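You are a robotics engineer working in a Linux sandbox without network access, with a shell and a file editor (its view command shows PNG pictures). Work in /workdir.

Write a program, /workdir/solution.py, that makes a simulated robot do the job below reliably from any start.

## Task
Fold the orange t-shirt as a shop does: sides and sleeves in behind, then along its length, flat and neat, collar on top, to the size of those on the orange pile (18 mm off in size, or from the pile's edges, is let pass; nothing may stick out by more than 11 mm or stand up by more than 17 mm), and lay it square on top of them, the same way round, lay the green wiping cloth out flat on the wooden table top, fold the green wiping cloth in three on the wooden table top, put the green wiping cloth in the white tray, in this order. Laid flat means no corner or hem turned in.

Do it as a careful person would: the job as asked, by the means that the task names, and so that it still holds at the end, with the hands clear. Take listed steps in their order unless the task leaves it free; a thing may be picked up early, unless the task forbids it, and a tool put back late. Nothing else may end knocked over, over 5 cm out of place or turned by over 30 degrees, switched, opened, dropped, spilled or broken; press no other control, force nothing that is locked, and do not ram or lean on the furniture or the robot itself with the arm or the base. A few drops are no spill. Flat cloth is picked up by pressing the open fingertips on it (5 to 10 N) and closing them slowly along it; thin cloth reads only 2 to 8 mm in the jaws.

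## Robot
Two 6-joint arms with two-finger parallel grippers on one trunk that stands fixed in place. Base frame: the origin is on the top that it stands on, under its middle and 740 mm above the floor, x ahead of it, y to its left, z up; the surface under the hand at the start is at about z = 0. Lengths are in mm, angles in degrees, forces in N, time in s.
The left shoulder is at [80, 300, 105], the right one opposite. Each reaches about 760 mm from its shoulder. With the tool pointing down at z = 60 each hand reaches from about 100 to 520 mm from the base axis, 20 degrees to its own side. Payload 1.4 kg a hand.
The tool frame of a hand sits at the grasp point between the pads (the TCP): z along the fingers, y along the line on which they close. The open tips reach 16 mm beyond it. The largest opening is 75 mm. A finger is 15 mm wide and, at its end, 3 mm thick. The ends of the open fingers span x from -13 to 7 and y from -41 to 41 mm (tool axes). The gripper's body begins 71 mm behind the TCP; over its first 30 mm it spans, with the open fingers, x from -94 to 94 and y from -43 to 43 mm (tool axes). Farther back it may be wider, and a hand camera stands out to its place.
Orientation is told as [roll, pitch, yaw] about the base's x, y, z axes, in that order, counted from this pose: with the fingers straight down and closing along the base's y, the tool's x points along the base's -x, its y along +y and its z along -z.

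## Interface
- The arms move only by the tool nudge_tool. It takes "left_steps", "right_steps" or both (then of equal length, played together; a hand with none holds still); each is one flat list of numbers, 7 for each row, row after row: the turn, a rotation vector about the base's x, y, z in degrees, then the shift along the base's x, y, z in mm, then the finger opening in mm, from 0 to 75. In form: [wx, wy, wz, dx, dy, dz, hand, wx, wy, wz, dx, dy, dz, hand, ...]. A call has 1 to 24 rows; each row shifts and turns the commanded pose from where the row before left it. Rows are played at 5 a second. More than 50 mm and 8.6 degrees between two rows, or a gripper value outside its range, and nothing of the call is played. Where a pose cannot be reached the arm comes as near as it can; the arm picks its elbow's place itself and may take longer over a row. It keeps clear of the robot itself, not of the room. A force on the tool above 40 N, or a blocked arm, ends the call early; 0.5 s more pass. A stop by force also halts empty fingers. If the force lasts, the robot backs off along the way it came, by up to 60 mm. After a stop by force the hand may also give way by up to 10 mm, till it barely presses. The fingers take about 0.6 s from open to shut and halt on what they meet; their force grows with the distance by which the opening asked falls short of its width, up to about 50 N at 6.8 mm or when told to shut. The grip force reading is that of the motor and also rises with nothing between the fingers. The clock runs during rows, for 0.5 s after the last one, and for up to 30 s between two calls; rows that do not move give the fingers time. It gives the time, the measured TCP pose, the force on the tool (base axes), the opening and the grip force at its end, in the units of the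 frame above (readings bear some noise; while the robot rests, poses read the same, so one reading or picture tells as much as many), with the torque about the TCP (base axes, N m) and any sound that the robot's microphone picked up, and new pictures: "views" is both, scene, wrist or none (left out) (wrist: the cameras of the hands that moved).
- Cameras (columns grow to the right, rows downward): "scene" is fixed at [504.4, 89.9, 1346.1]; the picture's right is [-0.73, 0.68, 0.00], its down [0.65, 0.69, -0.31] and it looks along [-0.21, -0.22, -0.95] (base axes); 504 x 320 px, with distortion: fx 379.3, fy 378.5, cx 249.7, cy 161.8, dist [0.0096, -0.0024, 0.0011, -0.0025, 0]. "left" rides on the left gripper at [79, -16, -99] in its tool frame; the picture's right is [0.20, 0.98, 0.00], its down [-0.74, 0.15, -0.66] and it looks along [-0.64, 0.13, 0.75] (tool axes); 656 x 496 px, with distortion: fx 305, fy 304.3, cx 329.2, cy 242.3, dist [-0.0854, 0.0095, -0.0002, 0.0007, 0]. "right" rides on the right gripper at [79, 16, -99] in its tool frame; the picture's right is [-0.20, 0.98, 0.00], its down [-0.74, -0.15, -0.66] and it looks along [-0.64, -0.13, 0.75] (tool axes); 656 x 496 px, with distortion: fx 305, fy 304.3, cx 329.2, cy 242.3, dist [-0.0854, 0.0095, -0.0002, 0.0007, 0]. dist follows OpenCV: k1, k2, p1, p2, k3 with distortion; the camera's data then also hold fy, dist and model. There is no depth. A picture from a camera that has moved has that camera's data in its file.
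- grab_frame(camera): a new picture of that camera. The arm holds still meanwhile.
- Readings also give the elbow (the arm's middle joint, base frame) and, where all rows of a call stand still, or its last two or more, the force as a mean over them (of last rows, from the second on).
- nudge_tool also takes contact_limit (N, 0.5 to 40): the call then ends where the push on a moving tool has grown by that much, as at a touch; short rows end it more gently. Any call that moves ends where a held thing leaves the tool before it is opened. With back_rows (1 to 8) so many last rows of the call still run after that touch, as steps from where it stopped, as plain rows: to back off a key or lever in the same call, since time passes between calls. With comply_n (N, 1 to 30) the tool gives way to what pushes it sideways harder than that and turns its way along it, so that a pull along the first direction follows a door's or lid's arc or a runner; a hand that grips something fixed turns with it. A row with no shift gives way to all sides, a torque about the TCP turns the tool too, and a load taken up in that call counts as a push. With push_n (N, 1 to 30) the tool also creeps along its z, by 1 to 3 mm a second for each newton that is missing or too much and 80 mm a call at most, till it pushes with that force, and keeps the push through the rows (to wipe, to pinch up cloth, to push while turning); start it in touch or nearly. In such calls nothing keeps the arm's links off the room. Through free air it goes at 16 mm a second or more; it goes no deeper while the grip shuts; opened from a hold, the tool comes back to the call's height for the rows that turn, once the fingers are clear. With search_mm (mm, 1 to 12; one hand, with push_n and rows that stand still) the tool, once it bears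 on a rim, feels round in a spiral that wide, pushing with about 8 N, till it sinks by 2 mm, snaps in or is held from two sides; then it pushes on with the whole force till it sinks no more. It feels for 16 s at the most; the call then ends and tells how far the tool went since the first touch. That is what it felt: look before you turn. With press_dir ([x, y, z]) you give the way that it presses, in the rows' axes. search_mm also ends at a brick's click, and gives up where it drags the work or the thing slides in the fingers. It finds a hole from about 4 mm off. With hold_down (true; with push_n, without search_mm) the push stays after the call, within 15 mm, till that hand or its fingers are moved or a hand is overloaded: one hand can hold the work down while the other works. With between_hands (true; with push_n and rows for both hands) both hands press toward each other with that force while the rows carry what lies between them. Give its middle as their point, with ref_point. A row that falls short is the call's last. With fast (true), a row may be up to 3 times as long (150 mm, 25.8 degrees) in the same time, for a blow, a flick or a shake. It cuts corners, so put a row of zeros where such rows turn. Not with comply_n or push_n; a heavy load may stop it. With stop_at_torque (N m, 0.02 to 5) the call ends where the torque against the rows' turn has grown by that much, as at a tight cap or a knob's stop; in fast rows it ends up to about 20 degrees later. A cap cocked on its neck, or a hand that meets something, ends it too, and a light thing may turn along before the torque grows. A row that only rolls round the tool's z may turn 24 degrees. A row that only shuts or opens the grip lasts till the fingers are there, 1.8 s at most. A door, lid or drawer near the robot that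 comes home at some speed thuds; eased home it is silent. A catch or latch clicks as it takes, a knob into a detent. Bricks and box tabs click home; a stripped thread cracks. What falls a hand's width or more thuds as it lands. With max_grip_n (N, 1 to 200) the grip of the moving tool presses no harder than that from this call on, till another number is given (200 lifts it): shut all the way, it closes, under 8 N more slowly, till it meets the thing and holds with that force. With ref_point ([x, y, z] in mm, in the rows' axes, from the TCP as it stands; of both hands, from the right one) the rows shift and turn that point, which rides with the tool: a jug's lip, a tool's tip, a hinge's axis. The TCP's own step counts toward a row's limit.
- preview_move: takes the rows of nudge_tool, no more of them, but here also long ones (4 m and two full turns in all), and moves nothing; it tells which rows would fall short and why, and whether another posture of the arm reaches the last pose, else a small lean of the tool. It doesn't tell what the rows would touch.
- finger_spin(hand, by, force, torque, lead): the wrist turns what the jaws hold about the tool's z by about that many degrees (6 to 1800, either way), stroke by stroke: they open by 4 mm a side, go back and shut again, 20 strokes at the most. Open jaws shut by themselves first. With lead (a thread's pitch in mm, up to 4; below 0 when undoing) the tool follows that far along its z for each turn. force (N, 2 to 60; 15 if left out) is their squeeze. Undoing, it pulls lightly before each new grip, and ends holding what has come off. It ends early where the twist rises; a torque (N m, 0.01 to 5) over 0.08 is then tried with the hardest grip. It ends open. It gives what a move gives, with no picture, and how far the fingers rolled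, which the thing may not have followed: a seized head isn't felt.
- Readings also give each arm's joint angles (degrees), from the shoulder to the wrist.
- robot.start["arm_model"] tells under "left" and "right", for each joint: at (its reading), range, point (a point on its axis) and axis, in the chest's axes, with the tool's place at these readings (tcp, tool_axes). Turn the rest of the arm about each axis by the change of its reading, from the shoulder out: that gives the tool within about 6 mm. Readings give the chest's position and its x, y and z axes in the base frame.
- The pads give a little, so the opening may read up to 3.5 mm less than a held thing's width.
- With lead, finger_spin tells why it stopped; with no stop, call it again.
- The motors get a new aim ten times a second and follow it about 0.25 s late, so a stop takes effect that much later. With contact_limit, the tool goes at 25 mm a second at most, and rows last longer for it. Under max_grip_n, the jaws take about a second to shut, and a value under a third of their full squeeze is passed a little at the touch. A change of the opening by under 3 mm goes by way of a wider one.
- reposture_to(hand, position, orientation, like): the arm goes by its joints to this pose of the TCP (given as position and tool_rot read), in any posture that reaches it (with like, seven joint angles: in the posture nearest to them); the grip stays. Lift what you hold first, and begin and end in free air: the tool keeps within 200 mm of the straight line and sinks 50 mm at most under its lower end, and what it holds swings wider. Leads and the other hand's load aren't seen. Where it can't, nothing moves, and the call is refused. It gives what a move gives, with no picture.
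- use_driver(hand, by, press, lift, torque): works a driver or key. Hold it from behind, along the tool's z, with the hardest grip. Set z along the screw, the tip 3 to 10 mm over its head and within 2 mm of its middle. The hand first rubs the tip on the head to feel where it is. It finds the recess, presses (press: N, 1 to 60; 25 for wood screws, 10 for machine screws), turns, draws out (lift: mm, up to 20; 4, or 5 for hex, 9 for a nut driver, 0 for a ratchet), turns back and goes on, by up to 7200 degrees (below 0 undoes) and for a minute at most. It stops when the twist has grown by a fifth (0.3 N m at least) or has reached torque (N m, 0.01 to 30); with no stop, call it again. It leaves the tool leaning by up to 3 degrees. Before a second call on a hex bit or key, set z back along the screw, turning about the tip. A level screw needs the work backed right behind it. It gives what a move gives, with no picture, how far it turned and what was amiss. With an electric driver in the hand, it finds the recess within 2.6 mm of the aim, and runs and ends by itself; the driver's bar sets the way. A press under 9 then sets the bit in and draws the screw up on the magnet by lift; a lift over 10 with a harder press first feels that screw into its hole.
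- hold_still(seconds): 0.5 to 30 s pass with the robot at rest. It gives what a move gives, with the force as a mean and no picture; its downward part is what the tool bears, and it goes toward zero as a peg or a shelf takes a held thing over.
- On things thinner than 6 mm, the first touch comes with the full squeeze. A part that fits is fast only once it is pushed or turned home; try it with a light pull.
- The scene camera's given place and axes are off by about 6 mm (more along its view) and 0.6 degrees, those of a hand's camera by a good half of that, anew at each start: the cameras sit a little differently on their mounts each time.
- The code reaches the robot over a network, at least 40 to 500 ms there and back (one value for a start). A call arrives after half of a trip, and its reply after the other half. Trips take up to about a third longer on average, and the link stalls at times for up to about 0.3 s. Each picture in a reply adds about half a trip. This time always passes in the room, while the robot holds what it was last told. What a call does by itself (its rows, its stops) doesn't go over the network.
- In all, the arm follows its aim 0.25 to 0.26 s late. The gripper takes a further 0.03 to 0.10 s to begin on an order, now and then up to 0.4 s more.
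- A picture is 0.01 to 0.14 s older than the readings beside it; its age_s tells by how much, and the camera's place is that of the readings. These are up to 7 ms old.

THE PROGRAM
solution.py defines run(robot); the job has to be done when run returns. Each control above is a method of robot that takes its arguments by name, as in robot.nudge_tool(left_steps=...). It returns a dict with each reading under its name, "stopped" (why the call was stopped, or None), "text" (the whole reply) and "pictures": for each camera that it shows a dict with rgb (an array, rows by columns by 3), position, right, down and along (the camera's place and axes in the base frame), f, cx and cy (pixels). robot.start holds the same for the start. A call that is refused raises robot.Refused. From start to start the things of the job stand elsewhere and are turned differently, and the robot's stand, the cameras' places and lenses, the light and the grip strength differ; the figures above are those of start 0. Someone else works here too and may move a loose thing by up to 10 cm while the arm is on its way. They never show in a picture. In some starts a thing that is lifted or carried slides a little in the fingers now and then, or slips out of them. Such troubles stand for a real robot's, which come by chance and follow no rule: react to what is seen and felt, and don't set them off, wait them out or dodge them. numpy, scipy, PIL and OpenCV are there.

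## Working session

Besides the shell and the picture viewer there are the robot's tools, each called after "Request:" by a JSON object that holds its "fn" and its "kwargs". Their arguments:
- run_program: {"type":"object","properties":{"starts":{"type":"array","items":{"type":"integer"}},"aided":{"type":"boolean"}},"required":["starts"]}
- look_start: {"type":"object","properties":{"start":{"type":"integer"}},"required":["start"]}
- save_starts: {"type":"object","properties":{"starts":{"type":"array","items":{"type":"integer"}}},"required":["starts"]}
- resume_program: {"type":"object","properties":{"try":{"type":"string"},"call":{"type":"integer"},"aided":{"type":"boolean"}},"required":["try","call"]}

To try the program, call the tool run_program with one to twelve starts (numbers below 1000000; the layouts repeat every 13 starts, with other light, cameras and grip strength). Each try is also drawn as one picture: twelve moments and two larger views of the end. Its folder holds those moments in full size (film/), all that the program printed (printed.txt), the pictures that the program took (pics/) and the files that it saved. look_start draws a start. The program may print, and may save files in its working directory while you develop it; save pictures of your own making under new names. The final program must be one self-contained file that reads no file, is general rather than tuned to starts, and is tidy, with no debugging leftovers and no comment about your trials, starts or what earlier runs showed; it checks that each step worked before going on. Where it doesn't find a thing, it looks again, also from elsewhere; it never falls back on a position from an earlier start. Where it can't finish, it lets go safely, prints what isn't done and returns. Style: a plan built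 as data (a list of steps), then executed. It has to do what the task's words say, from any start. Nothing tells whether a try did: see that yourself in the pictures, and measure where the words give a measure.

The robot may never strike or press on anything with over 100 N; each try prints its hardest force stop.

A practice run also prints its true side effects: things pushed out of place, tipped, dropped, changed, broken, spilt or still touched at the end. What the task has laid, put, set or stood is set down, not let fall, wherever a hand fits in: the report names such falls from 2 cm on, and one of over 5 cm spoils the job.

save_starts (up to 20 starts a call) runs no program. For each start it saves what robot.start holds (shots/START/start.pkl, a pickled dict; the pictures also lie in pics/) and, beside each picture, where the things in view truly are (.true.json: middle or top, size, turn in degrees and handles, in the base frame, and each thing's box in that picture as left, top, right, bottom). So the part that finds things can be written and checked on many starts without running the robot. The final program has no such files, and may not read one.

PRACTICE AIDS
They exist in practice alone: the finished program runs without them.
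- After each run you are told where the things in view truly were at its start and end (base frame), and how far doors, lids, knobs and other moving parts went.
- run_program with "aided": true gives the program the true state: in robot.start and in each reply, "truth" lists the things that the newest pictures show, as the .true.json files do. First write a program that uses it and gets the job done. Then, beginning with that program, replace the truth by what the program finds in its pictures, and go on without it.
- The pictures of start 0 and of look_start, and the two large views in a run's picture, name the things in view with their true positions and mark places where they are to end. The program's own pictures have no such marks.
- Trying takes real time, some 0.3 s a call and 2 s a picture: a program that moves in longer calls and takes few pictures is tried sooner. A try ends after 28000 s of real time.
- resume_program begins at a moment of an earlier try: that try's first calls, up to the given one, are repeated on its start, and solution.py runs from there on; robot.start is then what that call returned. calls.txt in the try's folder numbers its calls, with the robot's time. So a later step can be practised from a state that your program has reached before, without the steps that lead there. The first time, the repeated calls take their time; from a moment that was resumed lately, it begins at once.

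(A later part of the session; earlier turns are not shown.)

```bash
cd /workdir; ls; ls src tools; cat tools/mk.sh; cat tools/build.sh; wc src/*.py
```

```text
old
pics
runs
shots
solution.py
src
start0
tools
v
src:
a_kin.py
b_cam.py
c_rig.py
d_see.py
dev.py
e10.py
e11.py
e12.py
e13.py
e14.py
e15.py
e16.py
e17.py
e18.py
e19.py
e2.py
e3.py
e4.py
e5.py
e6.py
e7.py
e8.py
e9.py
e_hand.py
f_shirt.py
g_green.py
h_plan.py
var.py
x1.py
x2.py

tools:
build.sh
col.py
crops.py
flex.py
fv.py
grips.py
keep.py
lays.py
lib.py
miss.py
mk.sh
mock.py
mont.py
phase.py
pick.py
pinches.py
reach.py
seq.py
sum.sh
t1.py
t2.py
t3.py
t4.py
t5.py
t6.py
t7.py
t8.py
t9.py
timing.py
tops.py
txt.py
var.sh
wr.py
#!/bin/bash
# mk.sh starts... : build, then mock
cd /workdir; tools/build.sh a_kin.py b_cam.py c_rig.py d_see.py e_hand.py f_shirt.py g_green.py h_plan.py dev.py ${DRV:-e17.py}
cp solution.py /tmp/sol_keep.py; sed -i -E 's/lay_flat, lies_flat, [0-9]+,/lay_flat, lies_flat, 5,/' solution.py
for s in "$@"; do timeout 280 python3 tools/mock.py $s 2>&1 | tail -5; grep -E "${PAT:-!!|SETBACK|LEFT}" /tmp/mock/log.txt | grep -v "{'lowleft': [-0-9]*}" | cut -c1-230 | head -${N:-24}; done
cp /tmp/sol_keep.py solution.py
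#!/bin/bash
# usage: build.sh files...  (concatenates src parts into solution.py)
cd /workdir/src; cat "$@" > ../solution.py; python3 -m py_compile ../solution.py && echo built; rm -rf ../__pycache__; date
   165    913   7174 src/a_kin.py
    61    356   3043 src/b_cam.py
   272   1659  14441 src/c_rig.py
   332   2203  18362 src/d_see.py
   102    469   6525 src/dev.py
    21     59   1784 src/e10.py
    24     94   1624 src/e11.py
    74    249   4830 src/e12.py
    15     56   1292 src/e13.py
    15     43    905 src/e14.py
    15     37    888 src/e15.py
     9     14    342 src/e16.py
    17     39    831 src/e17.py
    10     32    449 src/e18.py
    14     40    821 src/e19.py
    56    170   3593 src/e2.py
    40    113   2375 src/e3.py
    40    119   2799 src/e4.py
    69    228   4659 src/e5.py
    47    134   3207 src/e6.py
    12     29    771 src/e7.py
    67    278   5613 src/e8.py
    15     31    904 src/e9.py
   428   2731  21399 src/e_hand.py
   291   2025  14947 src/f_shirt.py
   482   3559  27028 src/g_green.py
    77    410   3327 src/h_plan.py
     1      7     99 src/var.py
    90    355   6540 src/x1.py
   101    412   6852 src/x2.py
  2962  16864 167424 total
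```

```bash
cd /workdir; cat src/g_green.py
```

```text
# --------------------------------------------------------- the green cloth

CLOTH_LONG, CLOTH_SHORT = 378.0, 247.0
CLOTH_AREA = CLOTH_LONG * CLOTH_SHORT
CORNERS = (45, 135, 225, 315)
TRAY_OUTLINE = ((90, 155), (-90, 155))
TRAY_RIM = 25.0
THIN = Touch(outside=10, thickness=2, scoop=8, force=7, lead=1.5, least=1.4)
BRUSH = Touch(outside=36, thickness=-4, scoop=8, force=5)
THIRDS = Touch(outside=12, thickness=4.5, scoop=14, force=6, lead=2.5, least=2.0)
G.update(margin=30.0, drop=12.0, opening=24.0, slide=25.0, roll=35.0, pitch=38.0, speed=260.0, thirds=THIRDS, tray_drag=0)
G.update(radius=26, side=8, allow=5, arc=0.85, fold_drop=15, out=(180, 0), home=(45, 24), fold_open=22, fold_slide=45, splay=10)


class Tip:
    """A convex point of an outline, and the heading in which it points."""

    def __init__(self, patch, xy, normal=None):
        behind = patch.points[np.linalg.norm(patch.points - xy, axis=1) < 55].mean(axis=0)
        self.xy, self.normal = xy, heading_of(xy - behind) if normal is None else normal


def tips_of(patch):
    """The tips of an outline with their angles."""
    ring = ndimage.gaussian_filter1d(patch.outline, 1.2, axis=0, mode="wrap")
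    back, ahead = np.roll(ring, 10, axis=0) - ring, np.roll(ring, -10, axis=0) - ring
    cosines = (back * ahead).sum(axis=1) / np.linalg.norm(back, axis=1) / np.linalg.norm(ahead, axis=1)
    angles = np.where(patch.distance(ring + (back + ahead) / 2) < 0, np.degrees(np.arccos(np.clip(cosines, -1, 1))), 180)
    sharpest = (angles < 145) & (angles == ndimage.minimum_filter1d(angles, 25, mode="wrap"))
    return [(Tip(patch, xy), angle) for xy, angle in zip(ring[sharpest], angles[sharpest])]


def hem_across(picture, cloth, start, heading):
    """How clearly a thin dark line runs over the cloth, from near `start` and about along `heading`."""
    shade, best = np.log(cv2.GaussianBlur(picture.rgb[..., 1].astype(np.float32), (0, 0), 0.6) + 6), 0.0
    local = np.stack(np.meshgrid(np.arange(18, 110, 2.0), np.arange(-20, 21, 1.5)), axis=-1)
    for swing in range(-20, 21, 2):
        xy = (start + local @ Frame(start, heading + swing).axes).reshape(-1, 2)
        pixels = picture.project(np.column_stack([xy, np.full(len(xy), CLOTH_Z)]))
        strips = ndimage.uniform_filter1d(ndimage.map_coordinates(shade, pixels.T[::-1], order=1).reshape(local.shape[:2]), 7, axis=1)
        inside = cloth.distance(xy).reshape(strips.shape) < -5
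        dips = (np.minimum(strips[:-8], strips[8:]) - strips[4:-4]) * (inside[:-8] & inside[8:])
        best = max(best, np.percentile(dips, 40, axis=1).max())
    return best


def green_in(picture):
    found = picture.patches("green", CLOTH_Z, 4000)
    return found[0] if found else None


def choose_mat(rig, pile):
    """Where the green cloth is laid out: in reach of both hands, slanting to the left as far as the pile leaves room for the left one."""
    heading = np.interp(rig.offsets.to_arm("left", pile.pose)[1], (90, 160), (3, 12))
    middle = [285, -278] + 165 * along(heading)
    return Frame(middle + np.mean([rig.offsets.at(side, middle)[0] for side in SIDES], axis=0), heading)


def find_green(rig, job):
    """Looks at the green cloth with the right arm swung away from it."""
    def parking():
        return PARKED_AHEAD if job.green_at is None or job.green_at[1] < -470 else PARKED

    job.mat = job.mat or choose_mat(rig, job.pile)
    for _ in range(2):
        used = parking()
        cloth = seek(rig, green_in, "the green cloth", used)
        job.green_at = cloth.centre
        if parking() is used:
            break
    return cloth


def tip_grips(rig, side, cloth, tip, layers=1, line=None, least_lean=0):
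    """The pinches on a tip that the arm can make, as (cost, grip, the arm's skeleton), cheapest first.

    `line` is the heading from the right hand to the left one; pinches that close across it are preferred.
    """
    arm, found = rig.arms[side], []
    radial, touch = arm.outward(tip.xy), THIN._replace(thickness=THIN.thickness + 1.5 * (layers - 1))
    if side == "left" and np.linalg.norm(tip.xy - rig.arms["right"].base[:2]) < 150:
        return found
    for heading in radial + np.arange(-110.0, 111, 10):
        skew = wrap(heading + 90 - tip.normal, 180)
        grip = TipGrip(cloth, tip.xy, tip.normal, tip.normal + skew, heading, touch, G["margin"])
        if grip.edge is None:
            break
        grip.least_lean = least_lean
        jaws = rig.offsets.to_arm(side, grip.jaws)
        if np.linalg.norm(jaws - arm.base[:2]) < 140 + 50 * max(math.cos(math.radians(heading - radial)), 0):
            continue
        (lean, _), room = pinching_tilt(rig, side, grip)
        if room > 5:
            cost = 0.6 * abs(skew) if line is None else 0.3 * abs(skew) + 0.6 * min(abs(wrap(heading - line - 180)), 110)
            cost += 0.7 * lean + 0.6 * max(abs(skew) - 50, 0) + 0.05 * abs(heading - radial)
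            found.append((cost, grip, rig.skeleton(side, Pose(at_height(jaws, 20), tool_axes(heading, lean)))))
    return sorted(found, key=lambda choice: choice[0])


def pair_grips(choices):
    """The cheapest of both hands' choices that keep the arms apart; None if there are none."""
    for left, right in sorted(((a, b) for a in choices["left"] for b in choices["right"]), key=lambda pair: pair[0][0] + pair[1][0]):
        if spatial.distance.cdist(left[2], right[2]).min() > 121:
            return {"left": left[1], "right": right[1]}
    return None


def end_corners(cloth, heading, way=1):
    """Each hand's corner at the near end or, with way -1, at the far one."""
    normals = {side: heading + sign * (90 + 45 * way) for side, sign in HANDED.items()}
    return {side: Tip(cloth, cloth.outermost(normal), normal) for side, normal in normals.items()}


def bluntness(cloth, heading):
    """How much cloth lies just behind its outermost point toward a heading; a whole corner gives 1."""
    reach = cloth.points @ along(heading)
    return np.count_nonzero(reach > reach.max() - 25) * cloth.grid.cell ** 2 / 920


def edge_grips(rig, cloth, tips):
    """A pinch on each hand's tip; None if the arms cannot make them."""
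    line = heading_of(tips["left"].xy - tips["right"].xy)
    return pair_grips({side: tip_grips(rig, side, cloth, tip, 1 + (bluntness(cloth, tip.normal) > 1.6), line) for side, tip in tips.items()})


class Pair:
    """Both hands, holding the ends of an edge that they turn square to `heading`, if one is given.

    They lean forward, and inward by the angle `inward` from that. The hands in `across` turn till they stand at the angle given
    there to that heading, or half a turn from it; the others keep their angle to the edge.
    """

    def __init__(self, rig, grips, inward, across, heading=None):
        self.starts = {side: rig.aim[side] for side in SIDES}
        left, right = (self.starts[side].tip[:2] for side in SIDES)
        self.rig, self.inward, self.heading = rig, inward, heading_of(left - right) - 90 if heading is None else heading
        self.centre, self.width = (left + right) / 2, np.linalg.norm(left - right)
        self.slant, self.turns = wrap(heading_of(left - right) - 90 - self.heading), {}
        for side, grip in grips.items():
            radial, relative = rig.arms[side].outward(self.starts[side].tip), wrap(grip.heading - self.heading - self.slant)
            first, angle = radial + wrap(grip.heading - radial), across.get(side, relative)
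            spins = [wrap(angle + half - relative) - self.slant for half in (0, 180)[:1 + (side in across)]]
            self.turns[side] = first, min(spins, key=lambda spin: abs(spin + self.slant) + 2 * max(abs(first + spin + 25 * (side == "left")) - 96, 0))
        log("lay", "slant", round(self.slant), "width", round(self.width), {s: np.round(t) for s, t in self.turns.items()})  #dev

    def poses(self, centre, z, width, pitch, share=1.0):
        """The hands' poses when they have made that share of their turn."""
        frame, goals = Frame(centre, self.heading + self.slant * (1 - share)), {}
        for side, sign in HANDED.items():
            xy, arm, (heading, spin) = frame.place(0, sign * width / 2), self.rig.arms[side], self.turns[side]
            heading = np.clip(heading + spin * share, arm.outward(xy) - 102, arm.outward(xy) + 102)
            room = max(np.linalg.norm(xy - arm.base[:2]) - 130, 0) / 3.5
            toward = frame.heading - self.inward * sign
            if self.inward < 30 and side == "left":
                room = max(xy[0] - 190, 35) / 2.5
            elif self.inward < 30:
                toward = min(toward, arm.outward(xy) + 28)
            goal = Pose(at_height(xy, z), pitched(tool_axes(heading), toward, min(pitch, room)), 0)
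            goals[side] = self.rig.tilted(side, xy, z, self.starts[side].toward(goal, min(1.8 * share, 1)).tool, 0)
        return goals

    def follow(self, rows, speed):
        carry(self.rig, {side: [row[side] for row in rows] for side in SIDES}, speed=speed)


def lay_by_two(rig, mat, grips, way, across):
    """Lifts the cloth between both hands, draws it taut and lays it along the mat: away from the robot or, with way -1, toward it.

    A wide hold is laid at a slant, which keeps the left arm off its near corners.
    Gives the width of the hold.
    """
    pair = Pair(rig, grips, 20 if way > 0 else 35, dict.fromkeys(across, -90), mat.heading)
    width, pitch = np.clip(pair.width - 12, min(pair.width + 6, 175), 385), G["pitch"] if way > 0 else G["roll"]
    log("way", way, "across", list(across))  #dev

    def course(width):
        """How far the cloth hangs down from hands that far apart; where they hang it up, and where they begin and end to lay it."""
        wide = np.clip((width - 250) / 40, 0, 1)
        depth = CLOTH_LONG + (CLOTH_SHORT - CLOTH_LONG) * wide - 22
        far = Frame(mat.place(depth - 158 + 25 * wide, 110 + 25 * wide), mat.heading + 13 * wide)
        stations = (45 - depth, -depth - 65 + 25 * wide, 0) if way > 0 else (45 - depth, 33, -depth - 22)
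        return depth, *(rig.offsets.to_arm("right", far.place(u, -width / 2)) for u in stations)

    depth, aloft, _, _ = course(width)
    pair.follow([pair.poses(pair.centre + (aloft - pair.centre) * ease(t), 25 + depth * min(1, 1.4 * t) ** 0.8, width, pitch * t, ease(t))
                 for t in np.linspace(0, 1, 9)[1:]], 320)
    for _ in range(12):
        width += 16
        pair.follow([pair.poses(course(width)[1], depth + 25, width, pitch)], 150)
        reached = np.linalg.norm(rig.read("left").tip - rig.read("right").tip)
        log("taut", round(width), round(reached))  #dev
        if width - reached > 19 or reached > 370:
            break
    width = min(width, reached + 8)
    depth, aloft, first, last = course(width)
    pair.heading = heading_of(way * (last - first))
    for _ in range(5):
        if not rig.can_take(pair.poses(first, depth + 25, width, pitch)):
            first = first + 10 * unit(last - first)
            log("station moved")  #dev
    pair.follow([pair.poses(aloft, depth + 25, width - 8, pitch)] * 2 + [pair.poses(first, depth + 25, width, pitch)] * 2, 320)
    heights = np.interp(np.linspace(0, 1, 11), (0, 0.3, 1), (depth + 20, depth - 45, G["drop"] + rig.contact("left", last)))
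    pair.follow([pair.poses(first + (last - first) * t, z, width, pitch) for t, z in zip(np.linspace(0, 1, 11), heights)], G["speed"])
    snap(rig, "laid") if SEE else None; [wrist(rig, s, "glaid") for s in SIDES if SEE and way < 0]  #dev
    grips["left"].heading = sum(pair.turns["left"])
    return width


def free_corner(picture, cloth, held, other):
    """The corner to take next, of a cloth that was laid from a wide hold at these two points.

    Laid from a diagonal, it lies doubled and shows two tips. Only the upper one opens it; its hem runs on over the lower layer.
    """
    line, spread = Frame(held, heading_of(other - held)), cloth.area / CLOTH_AREA
    check(spread > 0.3, "the green cloth is twisted")
    if spread > (0.61 if np.linalg.norm(other - held) > 350 else 0.54):
        return Tip(cloth, cloth.outermost(line.heading - 135), line.heading - 135)
    bays = [bay for bay in cloth.bays() if bay[0] > 12 and line.local(bay[2])[:, 1].max() < -70]
    if not bays:
        xy = cloth.outermost(line.heading - 90)
        check(line.local(xy)[1] < -90, "the green cloth shows no free corner")
        return Tip(cloth, xy)
    _, notch, tips = max(bays, key=lambda bay: bay[0])
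    log("hems", [(line.local(xy).round().tolist(), round(1000 * hem_across(picture, cloth, notch, heading_of(notch - xy)))) for xy in tips])  #dev
    return Tip(cloth, max(tips, key=lambda xy: hem_across(picture, cloth, notch, heading_of(notch - xy)) - 2e-5 * line.local(xy)[0]))


def next_corner(rig, mat):
    """The right hand lets go of a wide hold and takes a free corner next to that in the left hand, leaning as far as it must."""
    held, other = (rig.read(side).tip[:2] + rig.offsets.at(side, rig.read(side).tip)[0] for side in SIDES)
    let_go(rig, {"right": mat.heading - 50}, G["opening"], G["slide"])
    rig.park({"right": PARKED["right"]})
    carry(rig, {"left": [rig.tilted("left", rig.aim["left"].tip[:2], rig.aim["left"].tip[2], tool_axes(-35), 0)]})
    picture = rig.look("scene")
    cloth = green_in(picture)
    check(cloth is not None, "the green cloth is not in sight")
    log("next", held, round(cloth.area / CLOTH_AREA, 2), other)  #dev
    tip = free_corner(picture, cloth, held, other)
    for lean in (0, 15, 24, 33):
        grips = pair_grips({"left": [(0, None, rig.skeleton("left", rig.aim["left"]))],
                            "right": tip_grips(rig, "right", cloth, tip, 1, heading_of(held - tip.xy), lean)})
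        if grips:
            log("took", tip.xy.round().tolist(), lean)  #dev
            pinch(rig, cloth, {"right": grips["right"]}, False)
            return grips["right"]
    raise Setback("the green cloth's free corner is out of reach")


def lay_out(rig, mat, grips, way, across):
    """Lays the cloth from both grips, and again from the next corner as long as the hold is a wide one."""
    for again in (True, True, True, False):
        if lay_by_two(rig, mat, grips, way, across) < 275 or not again:
            break
        grips["right"], way, across = next_corner(rig, mat), 1, ["right"]
    let_go(rig, {side: mat.heading + sign * (50 if way > 0 else 150) for side, sign in HANDED.items()}, G["opening"], G["slide"])


def trail(rig, grip):
    """The right hand hangs the cloth from its grip and trails it over the table. Gives the cloth, its tail end and their length."""
    length = math.hypot(CLOTH_LONG, CLOTH_SHORT)
    first, last = np.array([325.0, 20.0]), np.array([285.0, -560.0])
    carry(rig, {"right": [rig.pose("right", grip.pose.tip[:2], 120, grip.heading, 0)]}, speed=300)
    stop = rig.travel({"right": rig.pose("right", (grip.pose.tip[:2] + [420, -220]) / 2, length - 60, None, 0)})
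    stop = stop or rig.travel({"right": rig.pose("right", first, length, None, 0)})
    check(stop is None, stop)
    carry(rig, {"right": [rig.pose("right", first + (last - first) * t, 16 + (length - 16) * (1 - t) ** 1.1, None, 0)
                          for t in np.linspace(0, 1, 9)[1:]]}, speed=320)
    grip.heading = rig.arms["right"].outward(last)
    grip.normal = grip.heading - 90
    kite = green_in(rig.look("scene"))
    check(kite is not None, "the trailed cloth is not in sight")
    head = rig.read("right").tip[:2] + rig.offsets.at("right", last)[0]
    end = kite.outline[np.argmax(np.linalg.norm(kite.outline - head, axis=1))]
    log("tail", end, round(np.linalg.norm(end - head)))  #dev
    return kite, Tip(kite, end), np.linalg.norm(end - head)


def take_middle(rig, side, cloth, tray):
    """Takes a cloth where it is farthest from its own edges and from the tray's rim."""
    from_rim = np.abs((np.abs(tray.frame.local(cloth.points)) - [tray.length / 2, tray.width / 2]).max(axis=1)) if tray else 999
    middle = cloth.points[np.argmax(np.minimum(-cloth.distance(cloth.points), from_rim - 35))]
    heading = rig.arms[side].outward(middle)
    grip = MiddleGrip(middle + 22 * along(heading + 90), heading + 90, 44, heading, THIN)
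    pinch(rig, cloth, {side: grip}, False)
    return grip


def take_heap(rig, cloth):
    """The right hand takes the sharpest tip of a heap, or else its middle."""
    choices = [(angle - 0.25 * np.linalg.norm(tip.xy - cloth.centre) + 0.1 * cost, grip) for tip, angle in tips_of(cloth)
               if tip.xy[1] > -700 for cost, grip, _ in tip_grips(rig, "right", cloth, tip, 3)[:1]]
    if choices:
        grip = min(choices, key=lambda choice: choice[0])[1]
        close_on(rig, cloth, {"right": grip}, False)
        if rig.read("right").opening > THIN.least:
            return grip
        let_go(rig, {"right": grip.normal}, 22, 8)
    return take_middle(rig, "right", cloth, None)


def open_up(rig, job, cloth):
    """Lays a heap out from two opposite corners, so that it shows its other two.

    The tail of the trailed cloth is a corner; trailed from there, its tail is the opposite corner.
    """
    grip = take_heap(rig, cloth)
    for enough in (385, 360, 330, 0):
        kite, tail, length = trail(rig, grip)
        side = "left" if length > enough and tip_grips(rig, "left", kite, tail, 2) else "right"
        options = tip_grips(rig, side, kite, tail, 2)
        check(options, "the green cloth's tail is out of reach")
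        if side == "right":
            let_go(rig, {"right": -90})
            grip = options[0][1]
        pinch(rig, kite, {side: options[0][1]}, False)
        if side == "left":
            return lay_out(rig, job.mat, {"left": options[0][1], "right": grip}, 1, [])
    raise Setback("the left hand cannot reach the green cloth's tail")


def lay_flat(rig, job):
    """Hangs the cloth from its near corners and draws it out on the mat; one that does not open that way is opened up anew.

    Laid away from the robot, its near corners come out whole; laid toward the robot from these, all of them do.
    """
    cloth = find_green(rig, job)
    if cloth.centre[1] > -20:
        take_middle(rig, "left", cloth, job.tray)
        return put_down(rig)
    spread, corners = cloth.area / CLOTH_AREA, end_corners(cloth, job.mat.heading)
    span, blunt = np.linalg.norm(corners["left"].xy - corners["right"].xy), max(bluntness(cloth, tip.normal) for tip in corners.values())
    grips = spread > min(0.42 + 0.12 * len(job.lays), 0.8) and span > 120 and len(job.lays) < 9 and edge_grips(rig, cloth, corners)
    log("green", cloth.centre, round(spread, 2), [t.xy.round().tolist() for t in corners.values()], round(span), round(blunt, 2), job.lays, bool(grips))  #dev
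    job.green_at = job.mat.origin
    if not grips:
        job.lays = []
        return open_up(rig, job, cloth)
    whole = abs(span - CLOTH_SHORT + 9) < 18 and blunt < 1.44
    usable = spread > 0.85 and abs(span - CLOTH_SHORT + 9) < 36 and job.lays[-2:] == [1, 1]
    way = -1 if spread > 0.75 and (whole or usable) and job.lays[-1:] != [-1] else 1
    job.lays, job.smoothings = job.lays + [way], job.smoothings + (way < 0)
    pinch(rig, cloth, grips, False)
    lay_out(rig, job.mat, grips, way, SIDES)


def smooth_corner(rig, job):
    """Brushes out the corner that is turned in most."""
    cloth = find_green(rig, job)
    heading = box_frame(cloth, job.mat.heading)[0].heading
    normal = max(heading + np.array(CORNERS), key=lambda corner: bluntness(cloth, corner))
    reach, choices = cloth.points @ along(normal), []
    crease = cloth.points[reach > reach.max() - 5].mean(axis=0)
    for side, arm in rig.arms.items():
        for skew in range(-30, 31, 15):
            radial = arm.outward(crease)
            grip = Grip(crease, normal + skew, 36 / math.cos(math.radians(skew)), radial + wrap(normal + skew + 90 - radial, 180), BRUSH)
            (lean, _), room = pinching_tilt(rig, side, grip)
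            if room > 5 and np.linalg.norm(crease - arm.base[:2]) > 200:
                choices.append((abs(skew) + 0.7 * lean, side, grip))
    check(choices, "the green cloth's corner is out of reach")
    _, side, grip = min(choices, key=lambda choice: choice[0])
    brush_out(rig, side, cloth, grip)
    shut = grip.posed(rig, side, 1)
    pat(rig, side, [shut.shifted(at_height((grip.bite + 3) * along(grip.normal), 0))], 9)


def lies_as_oblong(rig, job, share, slack, corner_slack=0):
    """The cloth's frame if it lies along the mat with whole corners, its full width and a share of its length; else None."""
    cloth = find_green(rig, job)
    frame, length, width = box_frame(cloth, job.mat.heading)
    gap = cloth.distance([frame.place(u * length / 2, v * width / 2) for u in (-1, 1) for v in (-1, 1)]).max()
    blunt = max(bluntness(cloth, frame.heading + corner) for corner in CORNERS)
    flaws = (abs(length * CLOTH_SHORT / width - CLOTH_LONG * share) + 3, abs(width - CLOTH_SHORT), gap - 8 - corner_slack,
             25 * (blunt - 1) - corner_slack, 250 * (1 - cloth.area / length / width))
    log("oblong", round(share, 2), slack, job.mat.local(frame.origin), round(frame.heading), round(length), round(width), np.array(flaws))  #dev
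    return frame if max(flaws) < slack else None


def lies_spread(rig, job, slack=26, corner_slack=0):
    """Whether the cloth lies open on the mat, where both hands can fold it."""
    frame = lies_as_oblong(rig, job, 1, slack, corner_slack)
    return (frame is not None and abs(frame.heading - job.mat.heading) < 8 + slack
            and np.all(np.abs(job.mat.local(frame.origin) - [-15, 15]) < np.array([26, 42]) + slack))


def lies_flat(rig, job, corner_slack=0):
    return lies_spread(rig, job, np.interp(job.smoothings, (1, 5), (12, 20)), corner_slack)


def lies_folded(rig, job, share):
    return lies_as_oblong(rig, job, share, 30) is not None


def folded_in_reach(rig, job, share):
    """Whether the left hand reaches the folded cloth's far end, and the right hand its near end."""
    frame = lies_as_oblong(rig, job, share, 30)
    if frame is None:
        return False
    left, right = (np.linalg.norm(frame.place(sign * (share * CLOTH_LONG / 2 - 35), 100 * sign) - rig.arms[side].base[:2]) for side, sign in HANDED.items())
    log("reach", round(left), round(right))  #dev
    return left < 610 and right > 186


def fold_over(rig, job, way, share):
    """Both hands turn a share of the cloth's length over: its near end away from the robot or, with way -1, its far end toward it."""
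    cloth = find_green(rig, job)
    frame, length, _ = box_frame(cloth, job.mat.heading)
    grips = edge_grips(rig, cloth, end_corners(cloth, frame.heading, way))
    check(grips, "the green cloth's corners are out of reach")
    pinch(rig, cloth, grips, False)
    inward, pitch = G["out"] if way > 0 else G["home"]
    landing = rig.offsets.to_arm("left", frame.place(way * ((2 * share - 0.5) * length - 36), 105))
    angle = min((-90, -60, -45, -30), key=lambda angle: round(rig.tilted("left", landing, 20, tool_axes(frame.heading + angle)).tip[2]))
    pair = Pair(rig, grips, inward, {"left": angle, "right": -90})
    radii = {side: (share - 0.5) * length - way * frame.local(grip.jaws)[0] - G["allow"] for side, grip in grips.items()}
    radius, ahead = np.mean(list(radii.values())), way * frame.axes[0]
    log("radii", {s: round(r) for s, r in radii.items()})  #dev

    def poses(t):
        centre = pair.centre + 2 * radius * ease(t) * ahead
        z = 8 + (G["fold_drop"] - 8) * t + G["arc"] * radius * math.sin(math.pi * t)
        return {side: pose.shifted(at_height(2 * (radii[side] - radius) * ease(t) * ahead, rig.contact(side, pose.tip)))
                for side, pose in pair.poses(centre, z, pair.width + 8 * min(3 * t, 1), pitch * t, ease(t)).items()}

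    pair.follow([poses(t) for t in np.linspace(0, 1, 11)[1:]], 150)
    settle(rig, poses(1), frame.heading, True)
    [wrist(rig, s, "flaid") for s in SIDES]  #dev
    let_go(rig, {side: heading_of(ahead) + G["splay"] * way * sign for side, sign in HANDED.items()}, G["fold_open"], G["fold_slide"])
    [wrist(rig, s, "ffreed") for s in SIDES]  #dev


def draw_near(rig, job):
    """Presses on the folded cloth and tows it to the near end of the mat, along a line through its middle so that it does not turn."""
    frame, length, width = box_frame(find_green(rig, job), job.mat.heading)
    way = job.mat.place(length / 2 - 224, 42) - frame.origin
    start = frame.origin + way / (np.abs(frame.axes @ way) / [length / 2 - 28, width / 2 - 30]).max()
    slide(rig, "right", [(start + way * t, frame.heading) for t in np.linspace(0, 1, 7)], 150)


def find_tray(rig):
    """The tray, and the pictures in which it was seen; the left arm may hide a part of it in each."""
    tray, xy, pictures = Block("white", TRAY_OUTLINE, 0.0, TRAY_RIM), TABLE.points(), []
    within = (xy[..., 0] > 90) & (xy[..., 1] < 440) & (np.linalg.norm(xy - rig.arms["left"].base[:2], axis=2) < 600)

    def tray_in(picture):
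        pictures.append(picture)
        white = np.any([seen.mapped((seen.score["white"] > 0) & (seen.bright > 80), 20) for seen in pictures], axis=0)
        filled = picture.mapped(picture.score["green"] > 0, 20) & (xy[..., 1] > 90)
        wood = np.any([seen.mapped(seen.wood, 20) for seen in pictures], axis=0) & ~white
        if len(pictures) < 2 or tray.search((white + 0.5 * (filled & ~white)) * within, wood, np.arange(-44, 45, 4)) < 0.35:
            return None
        align(tray, [Sighting(seen, "white") for seen in pictures])
        return tray

    return seek(rig, tray_in, "the tray", PARKED_RIGHT), pictures


def into_tray(rig, job):
    """Both hands lift the folded cloth by its near corners and draw it out in the tray."""
    job.tray, cloth = find_tray(rig)[0], find_green(rig, job)
    frame, length, _ = box_frame(cloth, job.mat.heading)
    berth = Berth(job.tray, 4.0, TRAY_RIM + 4, (-6, -2))
    berth.survey(rig, 60, {"right": -117})
    grips = {side: CornerGrip(cloth, frame, -length / 2, side, 40, 28, G["thirds"]) for side in SIDES}
    pinch(rig, cloth, grips, False)
    hand_over(rig, grips, frame, length, berth, G["tray_drag"], 14, {"left": tool_axes(0, -20), "right": tool_axes(0)})
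    let_go(rig, {side: job.tray.frame.heading + 90 * sign for side, sign in HANDED.items()}, 22, 8)
    inspect_tray(rig, job)  #dev


def is_in_tray(rig, job):
    """Whether the green cloth lies wholly inside the tray's rim, about as large as when it was folded."""
    if job.tray is None:
        return False
    tray, pictures = find_tray(rig)
    seen = [cloth for cloth in map(green_in, pictures) if cloth is not None]
    check(seen, "the green cloth is not in sight")
    beyond = max((np.abs(tray.frame.local(cloth.outline)) - [tray.length / 2, tray.width / 2]).max() for cloth in seen)
    log("beyond the tray", round(beyond), tray.pose, [round(3 * cloth.area / CLOTH_AREA, 2) for cloth in seen])  #dev
    return beyond < 8 and max(cloth.area for cloth in seen) < 0.45 * CLOTH_AREA
```

```bash
cd /workdir; cat src/h_plan.py; cat src/dev.py; cat src/e18.py
```

```text
# ---------------------------------------------------------------- the plan

class Step(NamedTuple):
    """What is to be reached, how, how to see that it is, and, if the next step can undo it, how to see that it still is."""

    aim: str
    act: Callable
    done: Callable
    tries: int = 3
    kept: Callable = None


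PLAN = [
    Step("fold the shirt's left side in", partial(fold_side, sign=1, drop=15), partial(side_is_in, sign=1)),
    Step("fold the shirt's right side in", partial(fold_side, sign=-1, drop=22), partial(side_is_in, sign=-1)),
    Step("bring the shirt within reach of both hands", swing_strip, strip_in_reach, 4, strip_in_reach),
    Step("fold the shirt along its length", fold_length, is_halved),
    Step("turn the shirt the same way round as the pile", turn_round, is_turned),
    Step("lay the shirt on the pile", stack, is_stacked),
    Step("lay the green cloth out", lay_flat, partial(lies_flat, corner_slack=18), 20, partial(lies_spread, corner_slack=18)),
    Step("smooth the green cloth's corners out flat", smooth_corner, lies_flat, 3, lies_spread),
    Step("fold the green cloth's near third in", partial(fold_over, way=1, share=1 / 3), partial(lies_folded, share=2 / 3), 5, partial(lies_folded, share=2 / 3)),
    Step("bring the green cloth's far end within reach", draw_near, partial(folded_in_reach, share=2 / 3), 6, partial(folded_in_reach, share=2 / 3)),
    Step("fold the green cloth's far third in", partial(fold_over, way=-1, share=1 / 2), partial(lies_folded, share=1 / 3), 5, partial(lies_folded, share=1 / 3)),
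    Step("bring the green cloth within reach of both hands", draw_near, partial(folded_in_reach, share=1 / 3), 6, partial(folded_in_reach, share=1 / 3)),
    Step("put the green cloth in the tray", into_tray, is_in_tray, 5),
]


def holds(test, rig, job):
    try:
        return test(rig, job)
    except Setback as trouble:
        log("not done:", trouble)  #dev
        return False


def attempt(step, rig, job):
    log("STEP", step.aim, "call", rig.robot.n, "t", rig.reply["clock"])  #dev
    try:
        step.act(rig, job)
    except (Setback, rig.robot.Refused) as trouble:
        print(f"Setback in the step '{step.aim}': {trouble}")
        log("SETBACK", trouble)  #dev
        put_down(rig)


def execute(plan, rig, job):
    """Works through the steps and gives those that are not done.

    It goes back to a step that has come undone, and to the first one that can be done anew when a later one has used up its tries.
    """
    index, tries = 0, [0] * len(plan)
    while index < len(plan):
        if holds(plan[index].done, rig, job):
            index += 1
        elif index and plan[index - 1].kept and not holds(plan[index - 1].kept, rig, job):
            index -= 1
        else:
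            if tries[index] == plan[index].tries:
                while index and plan[index - 1].kept:
                    tries[index], index = 0, index - 1
            if tries[index] == plan[index].tries:
                break
            tries[index] += 1
            attempt(plan[index], rig, job)
    return plan[index:]


def run(robot):
    rig = Rig(robot)
    left_over = execute(PLAN, rig, Job())
    put_down(rig)
    rig.park()
    print("Not done: " + "; ".join(step.aim for step in left_over) if left_over else "All steps are done.")


# ---- development helpers
import pickle, time, os
from PIL import Image
class Spy:
    def __init__(self, robot):
        self._r=robot; self.start=robot.start; self.Refused=robot.Refused; self.log=[]; self.rig=None; self.t0=time.time(); self.n=0
    def __getattr__(self,name):
        f=getattr(self._r,name)
        def g(**kw):
            if PHASE[0]=='green' and time.time()-self.t0>BUDGET[0]: raise TimeUp()
            t=time.time(); r=f(**kw); self.n+=1
            e={k:v for k,v in r.items() if k not in ('pictures',)}
            e['name']=name; e['kw']=kw; e['wall']=time.time()-t; e['n']=self.n
            e['pictures']={c:{k:v for k,v in p.items() if k!='rgb'} for c,p in r.get('pictures',{}).items()}
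            if self.rig: e['aim']={s:(p.tip.copy(),p.tool.copy(),p.opening) for s,p in self.rig.aim.items()}
            self.log.append(e); pickle.dump(self.log,open('log.pkl','wb'))
            return r
        return g
LOG=open('log.txt','a')
def log(*a): print(*a,file=LOG,flush=True)
def begin(robot):
    np.set_printoptions(precision=1,suppress=True,linewidth=200)
    spy=Spy(robot); rig=Rig(spy); spy.rig=rig
    if robot.start['clock']>0:
        for s in SIDES:
            if robot.start[s+'_gripper_force']>10: rig.aim[s].opening=0.0
    return rig
def show(rig,tag,sides=SIDES):
    out=f"{rig.robot.n:3d} {tag:8s} t={rig.reply['clock']:.1f}"
    for s in sides:
        m=rig.read(s); a=rig.aim[s]
        out+=f" |{s[0]} {m.tip} err{m.tip-a.tip} rot{turn_between(a.tool,m.tool)} F{np.array(rig.reply[s+'_force'])} w{rig.reply[s+'_grip_width']}"
    log(out,rig.reply['stopped'] or '',*[l for l in rig.reply['text'].splitlines() if 'out of reach' in l])
def truth(rig,name='orange t-shirt'):
    for t in rig.reply.get('truth',[]):
        if t['name']==name: return t
TOP=Grid((-50,760),(450,-760)[::-1],1.5)
def snap(rig,tag,cam='scene',z=2):
    return rig.look(cam)
def save_top(rig,c,tag,z=2):
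    Image.fromarray(TOP.draw(c,c.rgb,z,cv2.INTER_CUBIC)).save(f'top_{rig.robot.n:03d}_{tag}.png')

def which(robot):
    import glob
    p=robot.start['pictures']['scene']['position']
    return int(min(CAMS,key=lambda k:np.linalg.norm(np.array(CAMS[k])-p)))
CAMS={0: [504.4, 89.9, 1346.1], 1: [657.8, 113.0, 1298.2], 2: [538.9, 39.7, 1346.7], 3: [221.1, 33.4, 1367.3], 4: [371.0, 203.2, 1333.9], 5: [231.8, 300.6, 1301.3], 6: [-83.5, 68.6, 1317.0], 7: [182.2, 162.7, 1345.7], 8: [295.8, 113.9, 1351.2], 9: [238.7, -38.4, 1376.9], 10: [242.8, -23.6, 1384.8], 11: [586.4, 89.8, 1326.5], 12: [473.3, -31.8, 1370.1], 13: [461.3, 89.8, 1353.7], 14: [414.0, 115.2, 1352.2], 15: [185.5, 184.8, 1338.6], 16: [258.2, -22.1, 1375.0], 17: [376.7, 205.4, 1329.9], 18: [323.6, 127.8, 1357.2], 19: [261.7, 149.4, 1353.6], 20: [201.1, 102.3, 1362.0], 21: [164.5, 70.5, 1359.2], 22: [216.5, 106.3, 1353.1], 23: [347.6, 185.0, 1341.0], 24: [416.5, 158.6, 1342.9], 25: [482.9, 178.9, 1326.6], 26: [125.7, 239.5, 1317.8], 27: [359.0, 260.8, 1313.8], 28: [257.8, 142.1, 1353.8], 29: [18.8, 227.9, 1297.1], 30: [507.2, 139.2, 1332.9], 31: [293.5, 139.6, 1355.1], 32: [393.2, 206.7, 1331.2], 33: [217.7, 83.1, 1367.0], 34: [246.1, 135.0, 1347.4], 35: [255.8, 132.2, 1347.1], 36: [252.5, 170.5, 1347.2], 37: [257.2, -9.7, 1384.2], 38: [331.2, 185.3, 1342.0], 39: [373.1, 159.1, 1347.9]}

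def wrist(rig,side,tag):
    c=rig.look(side); Image.fromarray(c.rgb).save(f'w_{rig.robot.n:03d}_{tag}.png'); return c
def report(rig,c):
    save_top(rig,c,'s',3)
    for name in (['orange t-shirt'] if PHASE[0]=='shirt' else ['green wiping cloth']):
        T=truth(rig,name)
        if T: log('TRUTH',rig.robot.n,rig.reply['clock'],{k:v for k,v in T.items() if k in('centre','top_z','own_corners','neck','lies_open')})
PHASE=['shirt']; SEE=False; BUDGET=[1e9]
class TimeUp(Exception): pass
def inspect_pile(rig,job):
    F=job.pile.frame; [wrist(rig,s,'freed') for s in SIDES]
    rig.park({'right':-40})
    rig.travel({'left':rig.pose('left',F.place(-60,0),230,None,75,lean=30)}); c=wrist(rig,'left','piletop')
    rig.travel({'left':rig.pose('left',F.place(-170,60),100,None,75,lean=30)})
    rig.travel({'left':Pose(at_height(F.place(-130,30),120),tool_axes(-10,55),75)}); wrist(rig,'left','pilenear')
    rig.travel({'right':rig.pose('right',F.place(-40,-200),120,60,75)})
    rig.travel({'right':rig.tilted('right',F.place(-20,-170),30,tool_axes(70,30),75)}); wrist(rig,'right','pileside')
    rig.travel({'right':rig.pose('right',F.place(-60,-250),120,40,75)})
def inspect_tray(rig,job):
    rig.park({'right':-40}); rig.travel({'left':rig.pose('left',job.tray.frame.place(30,0),170,-10,75,lean=20)}); wrist(rig,'left','tray')
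def profile(P,F,us=(40,100,170,250,330,410,465)):
    return [[int(round(side_of(P,F,u,sg))) for u in us] for sg in (1,-1)]
def clearance(p): return (p.tcp+HULL@p.tool.T)[:,2].min()
def dump(rig):
    s='right'; A=rig.pose(s,(420,-250),3,0,60)
    rig.travel({s:A.shifted(30*UP)}); rig.move({s:[rig.pressing(s,A,6),rig.pressing(s,A.shifted(.1*UP,0),6)]},grip_speed=80)
    rig.travel({s:rig.pose(s,(560,-250),380,None,0)}); rig.travel({s:rig.pose(s,(800,-290),230,None,0)}); rig.move({s:[rig.aim[s].shifted(UP,60)]},grip_speed=200)
    rig.travel({s:rig.pose(s,(500,-300),200,None,60)})
def untray(rig,job):
    s='left'; A=rig.pose(s,rig.offsets.to_arm(s,job.tray.frame.place(20,-40)),8,0,60)
    rig.travel({s:A.shifted(60*UP)}); rig.move({s:[rig.pressing(s,A,6),rig.pressing(s,A.shifted(.1*UP,0),6)]},grip_speed=80)
    rig.travel({s:rig.pose(s,A.tip[:2]+[40,0],330,None,0)}); rig.travel({s:rig.pose(s,(330,-200),300,None,0)}); rig.move({s:[rig.pose(s,(330,-200),40,None,0)]})
    let_go(rig,{s:90}); job.tray=None; job.green_at=job.mat.origin
def vary(plan,name,**kw):
    return [s._replace(act=partial(s.act,**kw)) if getattr(s.act,'func',s.act).__name__==name else s for s in plan]
def seeing(act):
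    def f(*a,**k):
        global SEE
        SEE=True
        try: return act(*a,**k)
        finally: SEE=False
    f.__name__=getattr(act,'func',act).__name__; return f
def greens(rig,job,plan,variants=({},)):
    PHASE[0]='green'; base=dict(G)
    try:
        for k in range(20):
            G.update(base); G.update(variants[k%len(variants)]); log('ROUND',k,variants[k%len(variants)])
            left=execute(plan,rig,job); log('LEFT',[s.aim for s in left],'wall',round(time.time()-rig.robot.t0)); put_down(rig)
            if os.path.exists('/tmp/mock/log.txt') and os.getcwd()=='/tmp/mock': break
            job.lays=[]; job.smoothings=0
    except TimeUp: log('TIMEUP')



def run(robot):
    rig=begin(robot); job=Job(); BUDGET[0]=2850
    left=execute(PLAN[:6],rig,job); log('LEFT',[s.aim for s in left],'wall',round(time.time()-rig.robot.t0)); put_down(rig)
    if left and not job.stacked: return
    PHASE[0]='green'; log('ROUND',0)
    try:
        left=execute(PLAN[6:],rig,job); log('LEFT',[s.aim for s in left],'wall',round(time.time()-rig.robot.t0)); put_down(rig); rig.park()
    except TimeUp: log('TIMEUP')
```

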